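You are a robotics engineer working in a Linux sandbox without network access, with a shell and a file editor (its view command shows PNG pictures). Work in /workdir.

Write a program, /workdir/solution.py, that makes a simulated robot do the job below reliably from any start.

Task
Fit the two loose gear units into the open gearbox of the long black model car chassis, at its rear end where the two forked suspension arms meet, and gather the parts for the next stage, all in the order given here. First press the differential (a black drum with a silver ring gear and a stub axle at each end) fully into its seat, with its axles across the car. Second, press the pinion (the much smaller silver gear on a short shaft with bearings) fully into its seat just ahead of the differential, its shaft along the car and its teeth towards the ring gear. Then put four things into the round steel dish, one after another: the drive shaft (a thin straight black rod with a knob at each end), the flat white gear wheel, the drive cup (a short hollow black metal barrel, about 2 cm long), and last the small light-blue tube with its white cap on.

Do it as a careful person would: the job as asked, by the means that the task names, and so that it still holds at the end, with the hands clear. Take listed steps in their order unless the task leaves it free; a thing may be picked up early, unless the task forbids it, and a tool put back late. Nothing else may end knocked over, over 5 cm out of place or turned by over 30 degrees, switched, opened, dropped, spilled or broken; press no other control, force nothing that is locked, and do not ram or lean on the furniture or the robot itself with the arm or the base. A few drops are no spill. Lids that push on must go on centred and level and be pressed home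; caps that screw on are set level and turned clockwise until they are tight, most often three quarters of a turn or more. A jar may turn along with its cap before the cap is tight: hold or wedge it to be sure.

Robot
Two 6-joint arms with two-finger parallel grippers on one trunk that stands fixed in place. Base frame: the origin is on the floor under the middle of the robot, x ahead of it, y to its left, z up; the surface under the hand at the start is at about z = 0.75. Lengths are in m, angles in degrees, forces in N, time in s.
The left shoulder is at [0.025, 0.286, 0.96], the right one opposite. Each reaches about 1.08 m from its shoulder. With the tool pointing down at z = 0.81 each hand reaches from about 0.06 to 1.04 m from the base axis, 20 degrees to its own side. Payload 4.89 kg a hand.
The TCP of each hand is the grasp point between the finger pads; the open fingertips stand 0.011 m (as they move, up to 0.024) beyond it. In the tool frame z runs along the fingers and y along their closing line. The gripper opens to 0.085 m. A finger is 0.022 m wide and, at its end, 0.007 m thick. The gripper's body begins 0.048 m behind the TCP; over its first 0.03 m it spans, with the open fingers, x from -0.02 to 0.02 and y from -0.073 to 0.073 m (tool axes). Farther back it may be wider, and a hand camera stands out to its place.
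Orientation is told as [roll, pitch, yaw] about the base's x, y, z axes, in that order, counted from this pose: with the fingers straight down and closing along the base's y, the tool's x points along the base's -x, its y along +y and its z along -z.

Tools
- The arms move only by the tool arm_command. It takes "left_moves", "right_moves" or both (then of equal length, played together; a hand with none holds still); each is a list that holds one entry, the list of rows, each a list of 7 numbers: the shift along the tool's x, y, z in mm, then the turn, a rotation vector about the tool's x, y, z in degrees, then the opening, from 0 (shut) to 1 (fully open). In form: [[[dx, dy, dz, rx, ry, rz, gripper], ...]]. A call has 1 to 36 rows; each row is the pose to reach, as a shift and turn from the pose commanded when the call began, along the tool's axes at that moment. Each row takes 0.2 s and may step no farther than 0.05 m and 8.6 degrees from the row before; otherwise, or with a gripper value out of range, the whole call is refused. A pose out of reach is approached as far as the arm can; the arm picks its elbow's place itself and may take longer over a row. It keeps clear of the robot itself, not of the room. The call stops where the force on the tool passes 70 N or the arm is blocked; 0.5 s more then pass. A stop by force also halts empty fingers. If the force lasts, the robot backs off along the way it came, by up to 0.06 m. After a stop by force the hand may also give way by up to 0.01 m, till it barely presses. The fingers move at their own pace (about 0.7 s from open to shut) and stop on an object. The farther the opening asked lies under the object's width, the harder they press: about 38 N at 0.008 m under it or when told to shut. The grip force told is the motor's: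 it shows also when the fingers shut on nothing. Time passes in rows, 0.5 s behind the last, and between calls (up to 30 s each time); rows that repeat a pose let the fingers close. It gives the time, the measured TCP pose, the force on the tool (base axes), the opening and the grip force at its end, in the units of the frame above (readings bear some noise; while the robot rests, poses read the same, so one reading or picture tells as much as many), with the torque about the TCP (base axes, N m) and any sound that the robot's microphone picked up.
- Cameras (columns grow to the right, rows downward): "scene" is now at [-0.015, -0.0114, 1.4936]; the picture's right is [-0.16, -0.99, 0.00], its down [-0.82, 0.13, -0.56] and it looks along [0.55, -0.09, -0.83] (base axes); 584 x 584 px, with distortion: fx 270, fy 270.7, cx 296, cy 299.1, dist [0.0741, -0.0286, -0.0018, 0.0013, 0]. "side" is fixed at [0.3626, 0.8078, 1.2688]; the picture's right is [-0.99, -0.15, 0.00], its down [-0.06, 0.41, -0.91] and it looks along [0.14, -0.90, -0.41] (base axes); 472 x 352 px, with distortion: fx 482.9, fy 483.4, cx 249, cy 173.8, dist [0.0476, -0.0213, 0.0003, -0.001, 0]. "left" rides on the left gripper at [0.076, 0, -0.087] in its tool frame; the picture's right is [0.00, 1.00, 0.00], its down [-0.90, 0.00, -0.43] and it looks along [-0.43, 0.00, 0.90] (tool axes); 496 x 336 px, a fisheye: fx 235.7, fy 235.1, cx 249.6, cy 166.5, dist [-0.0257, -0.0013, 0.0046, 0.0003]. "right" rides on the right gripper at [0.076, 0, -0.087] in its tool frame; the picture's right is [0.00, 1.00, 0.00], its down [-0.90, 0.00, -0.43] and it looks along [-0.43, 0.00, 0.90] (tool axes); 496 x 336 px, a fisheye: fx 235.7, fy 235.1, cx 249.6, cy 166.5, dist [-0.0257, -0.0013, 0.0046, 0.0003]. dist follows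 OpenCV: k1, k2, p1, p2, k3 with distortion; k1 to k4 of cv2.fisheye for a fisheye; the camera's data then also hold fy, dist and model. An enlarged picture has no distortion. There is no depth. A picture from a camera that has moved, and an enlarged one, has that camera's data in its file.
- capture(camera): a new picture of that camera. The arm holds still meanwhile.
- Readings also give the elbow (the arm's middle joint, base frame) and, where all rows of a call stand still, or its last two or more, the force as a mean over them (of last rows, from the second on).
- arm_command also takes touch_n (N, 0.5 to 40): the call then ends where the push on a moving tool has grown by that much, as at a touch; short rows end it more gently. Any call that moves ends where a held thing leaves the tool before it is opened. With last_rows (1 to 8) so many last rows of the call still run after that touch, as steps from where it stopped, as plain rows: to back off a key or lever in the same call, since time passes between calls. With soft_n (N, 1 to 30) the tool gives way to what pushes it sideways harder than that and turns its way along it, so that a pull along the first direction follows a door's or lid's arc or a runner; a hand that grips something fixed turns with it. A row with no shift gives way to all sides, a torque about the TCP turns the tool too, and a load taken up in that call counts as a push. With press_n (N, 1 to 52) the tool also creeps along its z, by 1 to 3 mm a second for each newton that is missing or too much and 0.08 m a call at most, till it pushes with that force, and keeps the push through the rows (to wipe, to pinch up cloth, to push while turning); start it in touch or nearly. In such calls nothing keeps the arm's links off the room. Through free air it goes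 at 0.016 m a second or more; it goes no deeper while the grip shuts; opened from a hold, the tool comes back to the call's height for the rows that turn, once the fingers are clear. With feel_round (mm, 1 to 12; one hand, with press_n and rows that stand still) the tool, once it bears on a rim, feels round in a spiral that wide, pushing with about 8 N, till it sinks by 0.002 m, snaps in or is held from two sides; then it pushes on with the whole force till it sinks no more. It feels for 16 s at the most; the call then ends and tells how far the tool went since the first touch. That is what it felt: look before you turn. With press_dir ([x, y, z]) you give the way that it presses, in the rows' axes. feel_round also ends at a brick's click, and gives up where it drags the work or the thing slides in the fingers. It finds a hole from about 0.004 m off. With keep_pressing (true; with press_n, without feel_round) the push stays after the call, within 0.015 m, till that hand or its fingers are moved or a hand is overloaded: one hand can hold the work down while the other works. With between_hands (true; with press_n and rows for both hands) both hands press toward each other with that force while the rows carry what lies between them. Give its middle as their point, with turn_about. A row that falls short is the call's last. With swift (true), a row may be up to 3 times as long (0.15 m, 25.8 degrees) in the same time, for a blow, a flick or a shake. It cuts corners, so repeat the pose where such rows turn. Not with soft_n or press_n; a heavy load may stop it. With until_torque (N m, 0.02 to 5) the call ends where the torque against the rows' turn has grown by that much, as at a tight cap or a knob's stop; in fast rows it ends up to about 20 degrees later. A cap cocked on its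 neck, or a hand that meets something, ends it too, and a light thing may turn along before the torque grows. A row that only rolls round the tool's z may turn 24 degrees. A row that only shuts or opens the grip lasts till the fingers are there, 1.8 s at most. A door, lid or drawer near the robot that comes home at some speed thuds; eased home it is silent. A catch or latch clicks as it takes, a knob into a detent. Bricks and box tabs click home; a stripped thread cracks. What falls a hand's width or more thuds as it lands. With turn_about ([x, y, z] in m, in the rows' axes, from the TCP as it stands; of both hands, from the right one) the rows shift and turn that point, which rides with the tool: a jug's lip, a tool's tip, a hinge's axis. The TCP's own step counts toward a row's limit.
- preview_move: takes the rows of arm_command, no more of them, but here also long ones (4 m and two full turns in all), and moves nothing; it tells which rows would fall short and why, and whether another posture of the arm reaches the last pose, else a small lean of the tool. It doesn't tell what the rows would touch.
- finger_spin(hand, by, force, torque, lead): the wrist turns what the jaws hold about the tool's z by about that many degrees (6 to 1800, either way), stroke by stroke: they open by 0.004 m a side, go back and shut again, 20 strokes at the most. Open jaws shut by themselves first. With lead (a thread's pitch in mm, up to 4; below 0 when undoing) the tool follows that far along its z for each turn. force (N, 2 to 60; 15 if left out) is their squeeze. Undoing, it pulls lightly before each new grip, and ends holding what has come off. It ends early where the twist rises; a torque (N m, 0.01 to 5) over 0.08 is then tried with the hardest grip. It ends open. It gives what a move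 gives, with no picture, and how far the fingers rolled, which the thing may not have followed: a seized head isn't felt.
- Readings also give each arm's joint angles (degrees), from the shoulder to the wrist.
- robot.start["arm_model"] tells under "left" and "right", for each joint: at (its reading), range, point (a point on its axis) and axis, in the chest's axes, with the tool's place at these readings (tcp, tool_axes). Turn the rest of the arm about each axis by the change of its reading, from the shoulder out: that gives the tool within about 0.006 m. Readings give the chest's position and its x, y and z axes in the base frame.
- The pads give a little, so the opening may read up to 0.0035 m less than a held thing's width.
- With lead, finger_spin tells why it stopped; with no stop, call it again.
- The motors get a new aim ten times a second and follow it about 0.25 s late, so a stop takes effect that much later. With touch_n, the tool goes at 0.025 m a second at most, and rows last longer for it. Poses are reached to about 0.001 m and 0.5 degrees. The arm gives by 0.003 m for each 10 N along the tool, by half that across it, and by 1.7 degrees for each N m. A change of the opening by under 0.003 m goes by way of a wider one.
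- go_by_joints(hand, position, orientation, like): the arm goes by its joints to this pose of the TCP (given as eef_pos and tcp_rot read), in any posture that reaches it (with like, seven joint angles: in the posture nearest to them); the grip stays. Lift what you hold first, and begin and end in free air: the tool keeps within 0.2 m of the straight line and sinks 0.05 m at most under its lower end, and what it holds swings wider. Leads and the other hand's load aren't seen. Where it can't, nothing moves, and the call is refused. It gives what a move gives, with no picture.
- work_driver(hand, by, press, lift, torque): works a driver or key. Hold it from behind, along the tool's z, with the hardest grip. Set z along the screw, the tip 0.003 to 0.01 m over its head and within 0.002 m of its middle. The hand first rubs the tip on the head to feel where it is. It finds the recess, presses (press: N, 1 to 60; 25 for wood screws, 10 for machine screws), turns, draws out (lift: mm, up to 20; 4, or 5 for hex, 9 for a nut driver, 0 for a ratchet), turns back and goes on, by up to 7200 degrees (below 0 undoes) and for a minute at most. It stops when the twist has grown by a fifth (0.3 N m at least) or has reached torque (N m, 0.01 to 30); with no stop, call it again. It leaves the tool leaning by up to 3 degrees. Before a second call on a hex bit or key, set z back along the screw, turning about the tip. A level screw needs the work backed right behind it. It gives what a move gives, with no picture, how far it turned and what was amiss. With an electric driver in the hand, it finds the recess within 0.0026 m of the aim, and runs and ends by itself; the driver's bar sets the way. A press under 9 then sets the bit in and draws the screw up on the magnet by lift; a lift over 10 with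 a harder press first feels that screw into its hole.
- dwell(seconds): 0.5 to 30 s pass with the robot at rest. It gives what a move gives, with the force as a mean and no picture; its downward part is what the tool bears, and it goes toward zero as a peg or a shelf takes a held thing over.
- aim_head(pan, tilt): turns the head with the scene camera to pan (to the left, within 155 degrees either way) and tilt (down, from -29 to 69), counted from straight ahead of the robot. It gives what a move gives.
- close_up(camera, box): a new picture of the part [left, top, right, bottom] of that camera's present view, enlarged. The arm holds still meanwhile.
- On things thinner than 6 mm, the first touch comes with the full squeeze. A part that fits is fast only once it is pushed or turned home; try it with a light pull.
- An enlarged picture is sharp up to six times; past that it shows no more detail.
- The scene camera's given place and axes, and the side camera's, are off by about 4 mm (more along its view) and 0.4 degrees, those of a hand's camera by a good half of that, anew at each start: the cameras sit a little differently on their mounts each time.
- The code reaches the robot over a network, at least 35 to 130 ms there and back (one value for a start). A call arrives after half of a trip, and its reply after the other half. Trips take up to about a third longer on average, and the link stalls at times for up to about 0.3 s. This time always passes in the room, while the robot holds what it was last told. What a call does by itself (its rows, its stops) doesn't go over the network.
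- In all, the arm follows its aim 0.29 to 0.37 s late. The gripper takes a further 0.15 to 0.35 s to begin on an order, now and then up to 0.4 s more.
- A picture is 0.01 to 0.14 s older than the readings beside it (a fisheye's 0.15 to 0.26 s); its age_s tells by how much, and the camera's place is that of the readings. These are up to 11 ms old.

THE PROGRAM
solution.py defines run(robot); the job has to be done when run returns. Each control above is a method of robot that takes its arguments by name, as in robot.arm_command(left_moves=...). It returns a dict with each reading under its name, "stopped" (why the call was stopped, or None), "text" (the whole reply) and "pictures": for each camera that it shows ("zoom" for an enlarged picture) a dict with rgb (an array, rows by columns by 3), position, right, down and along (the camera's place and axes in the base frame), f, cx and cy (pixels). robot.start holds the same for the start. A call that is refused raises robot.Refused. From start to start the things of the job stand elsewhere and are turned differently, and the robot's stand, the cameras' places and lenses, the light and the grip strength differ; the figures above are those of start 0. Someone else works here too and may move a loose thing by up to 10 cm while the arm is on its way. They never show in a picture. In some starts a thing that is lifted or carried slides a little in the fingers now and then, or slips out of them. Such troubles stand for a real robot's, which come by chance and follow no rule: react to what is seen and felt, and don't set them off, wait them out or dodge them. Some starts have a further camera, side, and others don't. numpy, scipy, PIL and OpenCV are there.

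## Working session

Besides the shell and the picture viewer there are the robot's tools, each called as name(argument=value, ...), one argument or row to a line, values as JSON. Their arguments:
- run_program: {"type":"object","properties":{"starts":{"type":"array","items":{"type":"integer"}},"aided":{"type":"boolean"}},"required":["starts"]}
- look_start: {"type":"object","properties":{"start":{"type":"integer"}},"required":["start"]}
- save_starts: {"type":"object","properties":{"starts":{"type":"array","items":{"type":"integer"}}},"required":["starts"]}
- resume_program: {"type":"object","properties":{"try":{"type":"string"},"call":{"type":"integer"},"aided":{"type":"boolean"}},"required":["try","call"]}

Start 0 reads:
time: 0.0
left_eef_pos: [0.5858, 0.1451, 1.0398]
left_tcp_rot: [0.0, 0.0, 0.0]
left_wrist_force: [0.1, 0.4, 0.0]
left_wrist_torque: [0.02, 0.02, -0.01]
left_width: 0.0851
left_finger_force: 0.1
left_joint angles: [14.5, 13.2, 0.0, 90.4, 103.6, 90.0, 14.5]
left_elbow: [0.1511, 0.3871, 1.3769]
right_eef_pos: [0.6417, -0.3386, 1.0003]
right_tcp_rot: [0.0, 0.0, 0.0]
right_wrist_force: [0.2, -0.2, -0.5]
right_wrist_torque: [-0.02, 0.0, -0.02]
right_width: 0.0852
right_finger_force: 0.1
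right_joint angles: [-5.2, 13.9, 0.0, 95.5, 109.4, 90.0, -5.2]
right_elbow: [0.1609, -0.4231, 1.3738]
chest position: [-0.0001, -0.0002, 0.96]
chest axes: [[1.0, -0.0002, 0.0], [0.0002, 1.0, 0.0], [0.0, 0.0, 1.0]]
head pan, tilt: [-9.2, 55.9]
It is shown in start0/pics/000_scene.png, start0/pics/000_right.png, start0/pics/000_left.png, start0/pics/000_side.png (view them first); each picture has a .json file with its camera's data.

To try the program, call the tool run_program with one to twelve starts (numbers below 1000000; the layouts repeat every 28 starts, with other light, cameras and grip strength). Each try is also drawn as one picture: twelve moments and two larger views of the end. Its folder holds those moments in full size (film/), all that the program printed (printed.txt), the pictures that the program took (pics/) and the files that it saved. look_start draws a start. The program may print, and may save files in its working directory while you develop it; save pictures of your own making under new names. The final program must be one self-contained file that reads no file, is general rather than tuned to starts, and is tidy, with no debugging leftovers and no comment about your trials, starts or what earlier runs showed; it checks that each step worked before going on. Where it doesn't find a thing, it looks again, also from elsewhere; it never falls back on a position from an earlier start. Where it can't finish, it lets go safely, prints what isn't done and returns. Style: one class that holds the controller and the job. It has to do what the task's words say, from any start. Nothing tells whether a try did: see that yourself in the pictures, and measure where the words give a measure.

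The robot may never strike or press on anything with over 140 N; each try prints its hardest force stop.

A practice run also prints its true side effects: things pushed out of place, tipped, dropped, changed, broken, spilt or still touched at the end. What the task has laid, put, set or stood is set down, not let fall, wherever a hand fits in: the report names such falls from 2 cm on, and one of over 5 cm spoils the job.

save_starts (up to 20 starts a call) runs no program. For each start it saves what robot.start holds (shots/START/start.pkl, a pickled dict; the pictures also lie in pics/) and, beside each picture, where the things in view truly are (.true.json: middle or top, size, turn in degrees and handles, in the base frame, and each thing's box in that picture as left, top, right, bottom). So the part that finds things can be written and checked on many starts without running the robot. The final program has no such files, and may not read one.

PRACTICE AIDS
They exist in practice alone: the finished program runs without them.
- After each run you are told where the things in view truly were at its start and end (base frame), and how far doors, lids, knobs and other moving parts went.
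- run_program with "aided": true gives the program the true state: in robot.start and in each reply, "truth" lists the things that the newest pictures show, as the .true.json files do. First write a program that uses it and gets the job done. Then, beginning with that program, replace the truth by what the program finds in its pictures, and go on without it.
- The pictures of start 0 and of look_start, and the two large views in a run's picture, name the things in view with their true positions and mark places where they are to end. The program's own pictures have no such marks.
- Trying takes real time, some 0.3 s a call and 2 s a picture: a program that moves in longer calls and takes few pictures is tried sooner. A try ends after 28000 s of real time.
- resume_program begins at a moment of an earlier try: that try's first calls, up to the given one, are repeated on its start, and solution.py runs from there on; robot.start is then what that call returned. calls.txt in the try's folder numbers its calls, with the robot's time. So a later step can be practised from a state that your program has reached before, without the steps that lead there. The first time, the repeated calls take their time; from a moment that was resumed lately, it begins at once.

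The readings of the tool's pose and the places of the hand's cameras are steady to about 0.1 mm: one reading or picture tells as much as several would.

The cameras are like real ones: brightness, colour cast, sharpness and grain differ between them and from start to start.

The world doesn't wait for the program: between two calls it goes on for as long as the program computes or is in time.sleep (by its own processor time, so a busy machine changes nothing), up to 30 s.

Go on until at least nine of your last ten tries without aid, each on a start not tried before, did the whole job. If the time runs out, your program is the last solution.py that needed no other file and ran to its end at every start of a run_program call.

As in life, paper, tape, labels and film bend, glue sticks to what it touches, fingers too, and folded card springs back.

```bash
cd /workdir; ls -laR . | head -50; for f in start0/pics/*.json; do echo $f; cat $f; echo; done; nproc; free -g; python3 -c "import cv2, scipy, numpy; print(cv2.__version__, scipy.__version__, numpy.__version__)"; pip list 2>/dev/null
```

```text
.:
total 16
drwxr-xr-x  4 agent agent 4096 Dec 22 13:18 .
drwxr-xr-x 22 root  root  4096 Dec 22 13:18 ..
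drwxr-xr-x  2 agent agent 4096 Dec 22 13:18 pics
drwxr-xr-x  3 agent agent 4096 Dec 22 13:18 start0

./pics:
total 8
drwxr-xr-x 2 agent agent 4096 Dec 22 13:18 .
drwxr-xr-x 4 agent agent 4096 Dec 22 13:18 ..

./start0:
total 12
drwxr-xr-x 3 agent agent 4096 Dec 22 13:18 .
drwxr-xr-x 4 agent agent 4096 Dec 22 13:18 ..
drwxr-xr-x 2 agent agent 4096 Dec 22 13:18 pics

./start0/pics:
total 1144
drwxr-xr-x 2 agent agent   4096 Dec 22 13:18 .
drwxr-xr-x 3 agent agent   4096 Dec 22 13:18 ..
-rw-r--r-- 1 agent agent    273 Jan  1  1970 000_left.json
-rw-r--r-- 1 agent agent 234553 Jan  1  1970 000_left.png
-rw-r--r-- 1 agent agent    274 Jan  1  1970 000_right.json
-rw-r--r-- 1 agent agent 247404 Jan  1  1970 000_right.png
-rw-r--r-- 1 agent agent    277 Jan  1  1970 000_scene.json
-rw-r--r-- 1 agent agent 430821 Jan  1  1970 000_scene.png
-rw-r--r-- 1 agent agent    277 Jan  1  1970 000_side.json
-rw-r--r-- 1 agent agent 224067 Jan  1  1970 000_side.png
start0/pics/000_left.json
{"position": [0.5094, 0.1461, 1.1271], "right": [0.0003, 1.0, -0.0015], "down": [0.9026, 0.0003, 0.4305], "along": [0.4305, -0.0015, -0.9026], "f": 235.7, "cx": 249.6, "cy": 166.5, "fy": 235.1, "dist": [-0.0257, -0.0013, 0.0046, 0.0003], "model": "fisheye", "age_s": 0.231}
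start0/pics/000_right.json
{"position": [0.5667, -0.3379, 1.0864], "right": [0.0005, 1.0, -0.0012], "down": [0.9025, 0.0001, 0.4307], "along": [0.4307, -0.0013, -0.9025], "f": 235.7, "cx": 249.6, "cy": 166.5, "fy": 235.1, "dist": [-0.0257, -0.0013, 0.0046, 0.0003], "model": "fisheye", "age_s": 0.218}
start0/pics/000_scene.json
{"position": [-0.015, -0.0114, 1.4936], "right": [-0.1598, -0.9871, 0.0], "down": [-0.817, 0.1323, -0.5613], "along": [0.554, -0.0897, -0.8276], "f": 270.0, "cx": 296.0, "cy": 299.1, "fy": 270.7, "dist": [0.0741, -0.0286, -0.0018, 0.0013, 0], "model": "radial", "age_s": 0.021}
start0/pics/000_side.json
{"position": [0.3626, 0.8078, 1.2688], "right": [-0.9884, -0.1518, 0.0], "down": [-0.0629, 0.4093, -0.9102], "along": [0.1382, -0.8997, -0.4141], "f": 482.9, "cx": 249.0, "cy": 173.8, "fy": 483.4, "dist": [0.0476, -0.0213, 0.0003, -0.001, 0], "model": "radial", "age_s": 0.056}
2
               total        used        free      shared  buff/cache   available
Mem:               3           0           3           0           0           3
Swap:              0           0           0
4.12.0 1.16.1 2.3.5
```

View /workdir/start0/pics/000_scene.png

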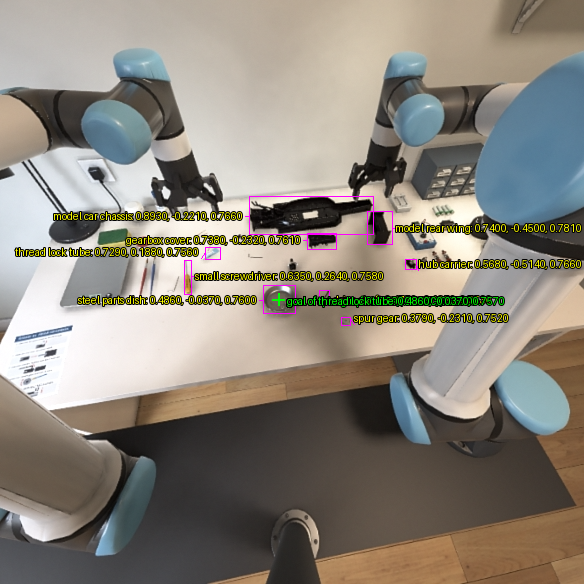

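View /workdir/start0/pics/000_right.png

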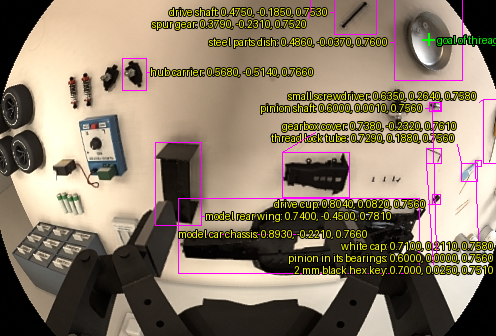

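View /workdir/start0/pics/000_left.png

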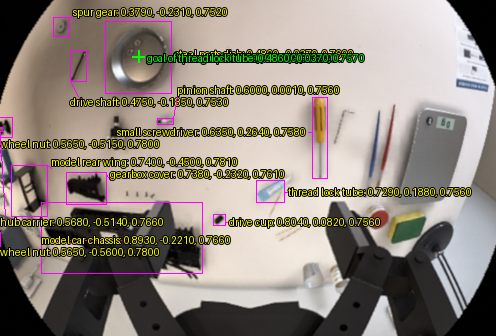

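View /workdir/start0/pics/000_side.png

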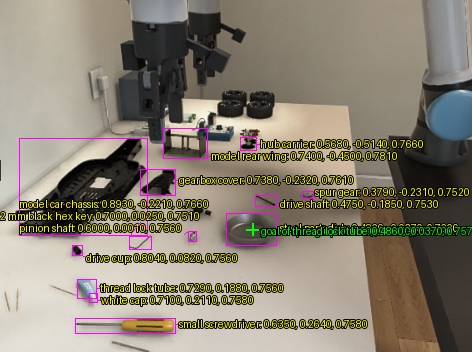

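save_starts(
  starts=[0,1,2,3,4,5,6,7,8,9,10,11,12,13],
)

```text
shots/0: start.pkl, pics/000_scene.true.json, pics/000_right.true.json, pics/000_left.true.json, pics/000_side.true.json
shots/1: start.pkl, pics/000_scene.true.json, pics/000_right.true.json, pics/000_left.true.json, pics/000_side.true.json
shots/2: start.pkl, pics/000_scene.true.json, pics/000_right.true.json, pics/000_left.true.json, pics/000_side.true.json
shots/3: start.pkl, pics/000_scene.true.json, pics/000_right.true.json, pics/000_left.true.json, pics/000_side.true.json
shots/4: start.pkl, pics/000_scene.true.json, pics/000_right.true.json, pics/000_left.true.json, pics/000_side.true.json
shots/5: start.pkl, pics/000_scene.true.json, pics/000_right.true.json, pics/000_left.true.json, pics/000_side.true.json
shots/6: start.pkl, pics/000_scene.true.json, pics/000_right.true.json, pics/000_left.true.json, pics/000_side.true.json
shots/7: start.pkl, pics/000_scene.true.json, pics/000_right.true.json, pics/000_left.true.json, pics/000_side.true.json
shots/8: start.pkl, pics/000_scene.true.json, pics/000_right.true.json, pics/000_left.true.json, pics/000_side.true.json
shots/9: start.pkl, pics/000_scene.true.json, pics/000_right.true.json, pics/000_left.true.json, pics/000_side.true.json
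shots/10: start.pkl, pics/000_scene.true.json, pics/000_right.true.json, pics/000_left.true.json, pics/000_side.true.json
shots/11: start.pkl, pics/000_scene.true.json, pics/000_right.true.json, pics/000_left.true.json, pics/000_side.true.json
shots/12: start.pkl, pics/000_scene.true.json, pics/000_right.true.json, pics/000_left.true.json, pics/000_side.true.json
shots/13: start.pkl, pics/000_scene.true.json, pics/000_right.true.json, pics/000_left.true.json, pics/000_side.true.json
```

```bash
cd /workdir; ls -la shots/0 shots/0/pics; cat shots/0/pics/000_right.true.json; echo; python3 -c "
import pickle
d=pickle.load(open('shots/0/start.pkl','rb'))
for k,v in d.items():
    if k=='pictures':
        for c,p in v.items(): print(c,{a:(b if a!='rgb' else b.shape) for a,b in p.items()})
    else: print(k,':',v)
"
```

```text
shots/0:
total 2480
drwxr-xr-x  3 agent agent    4096 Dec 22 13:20 .
drwxr-xr-x 16 agent agent    4096 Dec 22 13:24 ..
drwxr-xr-x  2 agent agent    4096 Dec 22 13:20 pics
-rw-r--r--  1 agent agent 2527056 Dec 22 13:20 start.pkl

shots/0/pics:
total 1092
drwxr-xr-x 2 agent agent   4096 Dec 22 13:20 .
drwxr-xr-x 3 agent agent   4096 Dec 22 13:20 ..
-rw-r--r-- 1 agent agent    273 Jan  1  1970 000_left.json
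-rw-r--r-- 1 agent agent 209451 Jan  1  1970 000_left.png
-rw-r--r-- 1 agent agent   2729 Jan  1  1970 000_left.true.json
-rw-r--r-- 1 agent agent    274 Jan  1  1970 000_right.json
-rw-r--r-- 1 agent agent 223903 Jan  1  1970 000_right.png
-rw-r--r-- 1 agent agent   2773 Jan  1  1970 000_right.true.json
-rw-r--r-- 1 agent agent    277 Jan  1  1970 000_scene.json
-rw-r--r-- 1 agent agent 432223 Jan  1  1970 000_scene.png
-rw-r--r-- 1 agent agent   2635 Jan  1  1970 000_scene.true.json
-rw-r--r-- 1 agent agent    277 Jan  1  1970 000_side.json
-rw-r--r-- 1 agent agent 204292 Jan  1  1970 000_side.png
-rw-r--r-- 1 agent agent   2743 Jan  1  1970 000_side.true.json
{"time_s": 0.0, "things": [{"name": "model car chassis", "centre": [0.893, -0.221, 0.766], "size": [0.185, 0.508, 0.032], "yaw": -179.0, "tilt": 0, "foot_top_z": [0.75, 0.782], "box": [178, 198, 419, 273]}, {"name": "drive shaft", "centre": [0.475, -0.185, 0.753], "size": [0.064, 0.01, 0.006], "yaw": -40.0, "tilt": 0, "foot_top_z": [0.75, 0.756], "box": [334, -5, 376, 34]}, {"name": "steel parts dish", "centre": [0.486, -0.037, 0.76], "size": [0.104, 0.101, 0.021], "yaw": 52.0, "tilt": 0, "foot_top_z": [0.75, 0.771], "box": [394, -2, 462, 80]}, {"name": "spur gear", "centre": [0.379, -0.231, 0.752], "size": [0.024, 0.024, 0.005], "yaw": 68.0, "tilt": 0, "foot_top_z": [0.75, 0.755], "box": [313, -53, 335, -36]}, {"name": "drive cup", "centre": [0.804, 0.082, 0.756], "size": [0.012, 0.012, 0.018], "yaw": 47.0, "tilt": 90, "foot_top_z": [0.748, 0.765], "box": [432, 194, 440, 204]}, {"name": "thread lock tube", "centre": [0.729, 0.188, 0.756], "size": [0.022, 0.014, 0.07], "yaw": 39.0, "tilt": 86, "foot_top_z": [0.744, 0.769], "box": [461, 163, 477, 181]}, {"name": "model rear wing", "centre": [0.74, -0.45, 0.781], "size":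 [0.11, 0.052, 0.062], "yaw": -6.0, "tilt": 0, "foot_top_z": [0.75, 0.812], "box": [155, 142, 201, 225]}, {"name": "gearbox cover", "centre": [0.738, -0.232, 0.761], "size": [0.083, 0.106, 0.022], "yaw": 176.0, "tilt": 0, "foot_top_z": [0.75, 0.773], "box": [282, 152, 349, 197]}, {"name": "wheel nut", "centre": [0.565, -0.515, 0.78], "size": [0.008, 0.009, 0.005], "yaw": -70.0, "tilt": 0, "foot_top_z": [0.777, 0.782]}, {"name": "small screwdriver", "centre": [0.635, 0.264, 0.758], "size": [0.148, 0.019, 0.017], "yaw": 7.0, "tilt": 0, "foot_top_z": [0.75, 0.767], "box": [483, 99, 507, 163]}, {"name": "hub carrier", "centre": [0.568, -0.514, 0.766], "size": [0.02, 0.046, 0.033], "yaw": -70.0, "tilt": 0, "foot_top_z": [0.75, 0.783], "box": [122, 58, 146, 90]}, {"name": "white cap", "centre": [0.71, 0.211, 0.758], "size": [0.009, 0.01, 0.017], "yaw": 39.0, "tilt": 86, "foot_top_z": [0.752, 0.765], "box": [475, 160, 481, 166]}, {"name": "pinion shaft", "centre": [0.6, 0.001, 0.756], "moves": "turns", "axis": [0.0, -1.0, 0.0], "pivot": [0.6, -0.016, 0.756], "now": -0.0, "shut_open": [0.0, 360.0], "box": [429, 102, 441, 111]}, {"name": "pinion in its bearings", "centre": [0.6, 0.0, 0.756], "size": [0.011, 0.009, 0.011], "yaw": 180.0, "tilt": 0, "foot_top_z": [0.75, 0.761], "box": [432, 102, 440, 110]}, {"name": "wheel nut", "centre": [0.565, -0.56, 0.78], "size": [0.008, 0.009, 0.005], "yaw": -120.0, "tilt": 0, "foot_top_z": [0.777, 0.782]}, {"name": "2 mm black hex key", "centre": [0.7, 0.025, 0.751], "size": [0.053, 0.018, 0.002], "yaw": -102.0, "tilt": 0, "foot_top_z": [0.75, 0.752], "box": [426, 148, 441, 163]}]}
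stopped : None
text : time: 0.0
left_eef_pos: [0.5858, 0.1451, 1.0398]
left_tcp_rot: [0.0, 0.0, 0.0]
left_wrist_force: [0.1, 0.4, 0.0]
left_wrist_torque: [0.02, 0.02, -0.01]
left_width: 0.0851
left_finger_force: 0.1
left_joint angles: [14.5, 13.2, 0.0, 90.4, 103.6, 90.0, 14.5]
left_elbow: [0.1511, 0.3871, 1.3769]
right_eef_pos: [0.6417, -0.3386, 1.0003]
right_tcp_rot: [0.0, 0.0, 0.0]
right_wrist_force: [0.2, -0.2, -0.5]
right_wrist_torque: [-0.02, 0.0, -0.02]
right_width: 0.0852
right_finger_force: 0.1
right_joint angles: [-5.2, 13.9, 0.0, 95.5, 109.4, 90.0, -5.2]
right_elbow: [0.1609, -0.4231, 1.3738]
chest position: [-0.0001, -0.0002, 0.96]
chest axes: [[1.0, -0.0002, 0.0], [0.0002, 1.0, 0.0], [0.0, 0.0, 1.0]]
head pan, tilt: [-9.2, 55.9]
time : 0.0
left_eef_pos : [0.5858, 0.1451, 1.0398]
left_tcp_rot : [0.0, 0.0, 0.0]
left_wrist_force : [0.1, 0.4, 0.0]
left_wrist_torque : [0.02, 0.02, -0.01]
left_width : 0.0851
left_finger_force : 0.1
left_joint angles : [14.5, 13.2, 0.0, 90.4, 103.6, 90.0, 14.5]
left_elbow : [0.1511, 0.3871, 1.3769]
right_eef_pos : [0.6417, -0.3386, 1.0003]
right_tcp_rot : [0.0, 0.0, 0.0]
right_wrist_force : [0.2, -0.2, -0.5]
right_wrist_torque : [-0.02, 0.0, -0.02]
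right_width : 0.0852
right_finger_force : 0.1
right_joint angles : [-5.2, 13.9, 0.0, 95.5, 109.4, 90.0, -5.2]
right_elbow : [0.1609, -0.4231, 1.3738]
chest position : [-0.0001, -0.0002, 0.96]
chest axes : [[1.0, -0.0002, 0.0], [0.0002, 1.0, 0.0], [0.0, 0.0, 1.0]]
head pan, tilt : [-9.2, 55.9]
scene {'position': array([-0.015 , -0.0114,  1.4936]), 'right': array([-0.1598, -0.9871,  0.    ]), 'down': array([-0.817 ,  0.1323, -0.5613]), 'along': array([ 0.554 , -0.0897, -0.8276]), 'f': 270.0, 'cx': 296.0, 'cy': 299.1, 'fy': 270.7, 'dist': array([ 0.0741, -0.0286, -0.0018,  0.0013,  0.    ]), 'model': 'radial', 'age_s': 0.021, 'rgb': (584, 584, 3)}
right {'position': array([ 0.5667, -0.3379,  1.0864]), 'right': array([ 5.0e-04,  1.0e+00, -1.2e-03]), 'down': array([9.025e-01, 1.000e-04, 4.307e-01]), 'along': array([ 0.4307, -0.0013, -0.9025]), 'f': 235.7, 'cx': 249.6, 'cy': 166.5, 'fy': 235.1, 'dist': array([-0.0257, -0.0013,  0.0046,  0.0003]), 'model': 'fisheye', 'age_s': 0.218, 'rgb': (336, 496, 3)}
left {'position': array([0.5094, 0.1461, 1.1271]), 'right': array([ 3.0e-04,  1.0e+00, -1.5e-03]), 'down': array([9.026e-01, 3.000e-04, 4.305e-01]), 'along': array([ 0.4305, -0.0015, -0.9026]), 'f': 235.7, 'cx': 249.6, 'cy': 166.5, 'fy': 235.1, 'dist': array([-0.0257, -0.0013,  0.0046,  0.0003]), 'model': 'fisheye', 'age_s': 0.231, 'rgb': (336, 496, 3)}
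side {'position': array([0.3626, 0.8078, 1.2688]), 'right': array([-0.9884, -0.1518,  0.    ]), 'down': array([-0.0629,  0.4093, -0.9102]), 'along': array([ 0.1382, -0.8997, -0.4141]), 'f': 482.9, 'cx': 249.0, 'cy': 173.8, 'fy': 483.4, 'dist': array([ 0.0476, -0.0213,  0.0003, -0.001 ,  0.    ]), 'model': 'radial', 'age_s': 0.056, 'rgb': (352, 472, 3)}
arm_model : {'left': {'at': [14.51, 13.16, 0.0, 90.4, 103.56, 89.97, 14.5], 'range': [[-170.0, 170.0], [-95.0, 112.0], [0.0, 0.0], [2.0, 164.0], [-66.0, 273.0], [-170.0, 170.0], [-175.0, 175.0]], 'point': [[0.06, 0.42, 0.0], [0.0254, 0.2864, 0.0], [0.0254, 0.2864, 0.0], [0.1519, 0.389, 0.4138], [0.5209, 0.2935, 0.3219], [0.489, 0.1705, 0.3219], [0.5858, 0.1454, 0.2219]], 'axis': [[0.0, 0.0, -1.0], [0.2506, 0.9681, 0.0], [0.0, 0.0, 0.0], [0.2506, 0.9681, 0.0], [-0.2506, -0.9681, 0.0], [0.9681, -0.2506, 0.0001], [0.0001, 0.0004, 1.0]], 'slides': [False, False, False, False, False, False, False], 'tcp': [0.5858, 0.1453, 0.0799], 'tool_axes': [[-1.0, 0.0002, 0.0001], [0.0002, 1.0, -0.0004], [-0.0001, -0.0004, -1.0]]}, 'right': {'at': [-5.2, 13.92, 0.0, 95.47, 109.4, 90.01, -5.19], 'range': [[-170.0, 170.0], [-95.0, 112.0], [0.0, 0.0], [2.0, 164.0], [-66.0, 273.0], [-170.0, 170.0], [-175.0, 175.0]], 'point': [[0.06, -0.42, 0.0], [0.0725, -0.2826, 0.0], [0.0725, -0.2826, 0.0], [0.1624, -0.4223, 0.4125], [0.5307, -0.4558, 0.2824], [0.5422, -0.3293, 0.2824], [0.6418, -0.3384, 0.1824]], 'axis': [[0.0, 0.0, 1.0], [0.0906, 0.9959, 0.0], [0.0, 0.0, 0.0], [0.0906, 0.9959, 0.0], [-0.0906, -0.9959, 0.0], [-0.9959, 0.0906, -0.0001], [0.0001, -0.0002, -1.0]], 'slides': [False, False, False, False, False, False, False], 'tcp': [0.6418, -0.3384, 0.0403], 'tool_axes': [[-1.0, 0.0003, -0.0001], [0.0003, 1.0, -0.0002], [0.0001, -0.0002, -1.0]]}}
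```

save_starts(
  starts=[14,15,16,17,18,19,20,21,22,23,24,25,26,27],
)

```text
shots/14: start.pkl, pics/000_scene.true.json, pics/000_right.true.json, pics/000_left.true.json, pics/000_side.true.json
shots/15: start.pkl, pics/000_scene.true.json, pics/000_right.true.json, pics/000_left.true.json, pics/000_side.true.json
shots/16: start.pkl, pics/000_scene.true.json, pics/000_right.true.json, pics/000_left.true.json, pics/000_side.true.json
shots/17: start.pkl, pics/000_scene.true.json, pics/000_right.true.json, pics/000_left.true.json, pics/000_side.true.json
shots/18: start.pkl, pics/000_scene.true.json, pics/000_right.true.json, pics/000_left.true.json, pics/000_side.true.json
shots/19: start.pkl, pics/000_scene.true.json, pics/000_right.true.json, pics/000_left.true.json, pics/000_side.true.json
shots/20: start.pkl, pics/000_scene.true.json, pics/000_right.true.json, pics/000_left.true.json, pics/000_side.true.json
shots/21: start.pkl, pics/000_scene.true.json, pics/000_right.true.json, pics/000_left.true.json, pics/000_side.true.json
shots/22: start.pkl, pics/000_scene.true.json, pics/000_right.true.json, pics/000_left.true.json, pics/000_side.true.json
shots/23: start.pkl, pics/000_scene.true.json, pics/000_right.true.json, pics/000_left.true.json, pics/000_side.true.json
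shots/24: start.pkl, pics/000_scene.true.json, pics/000_right.true.json, pics/000_left.true.json, pics/000_side.true.json
shots/25: start.pkl, pics/000_scene.true.json, pics/000_right.true.json, pics/000_left.true.json, pics/000_side.true.json
shots/26: start.pkl, pics/000_scene.true.json, pics/000_right.true.json, pics/000_left.true.json, pics/000_side.true.json
shots/27: start.pkl, pics/000_scene.true.json, pics/000_right.true.json, pics/000_left.true.json, pics/000_side.true.json
```

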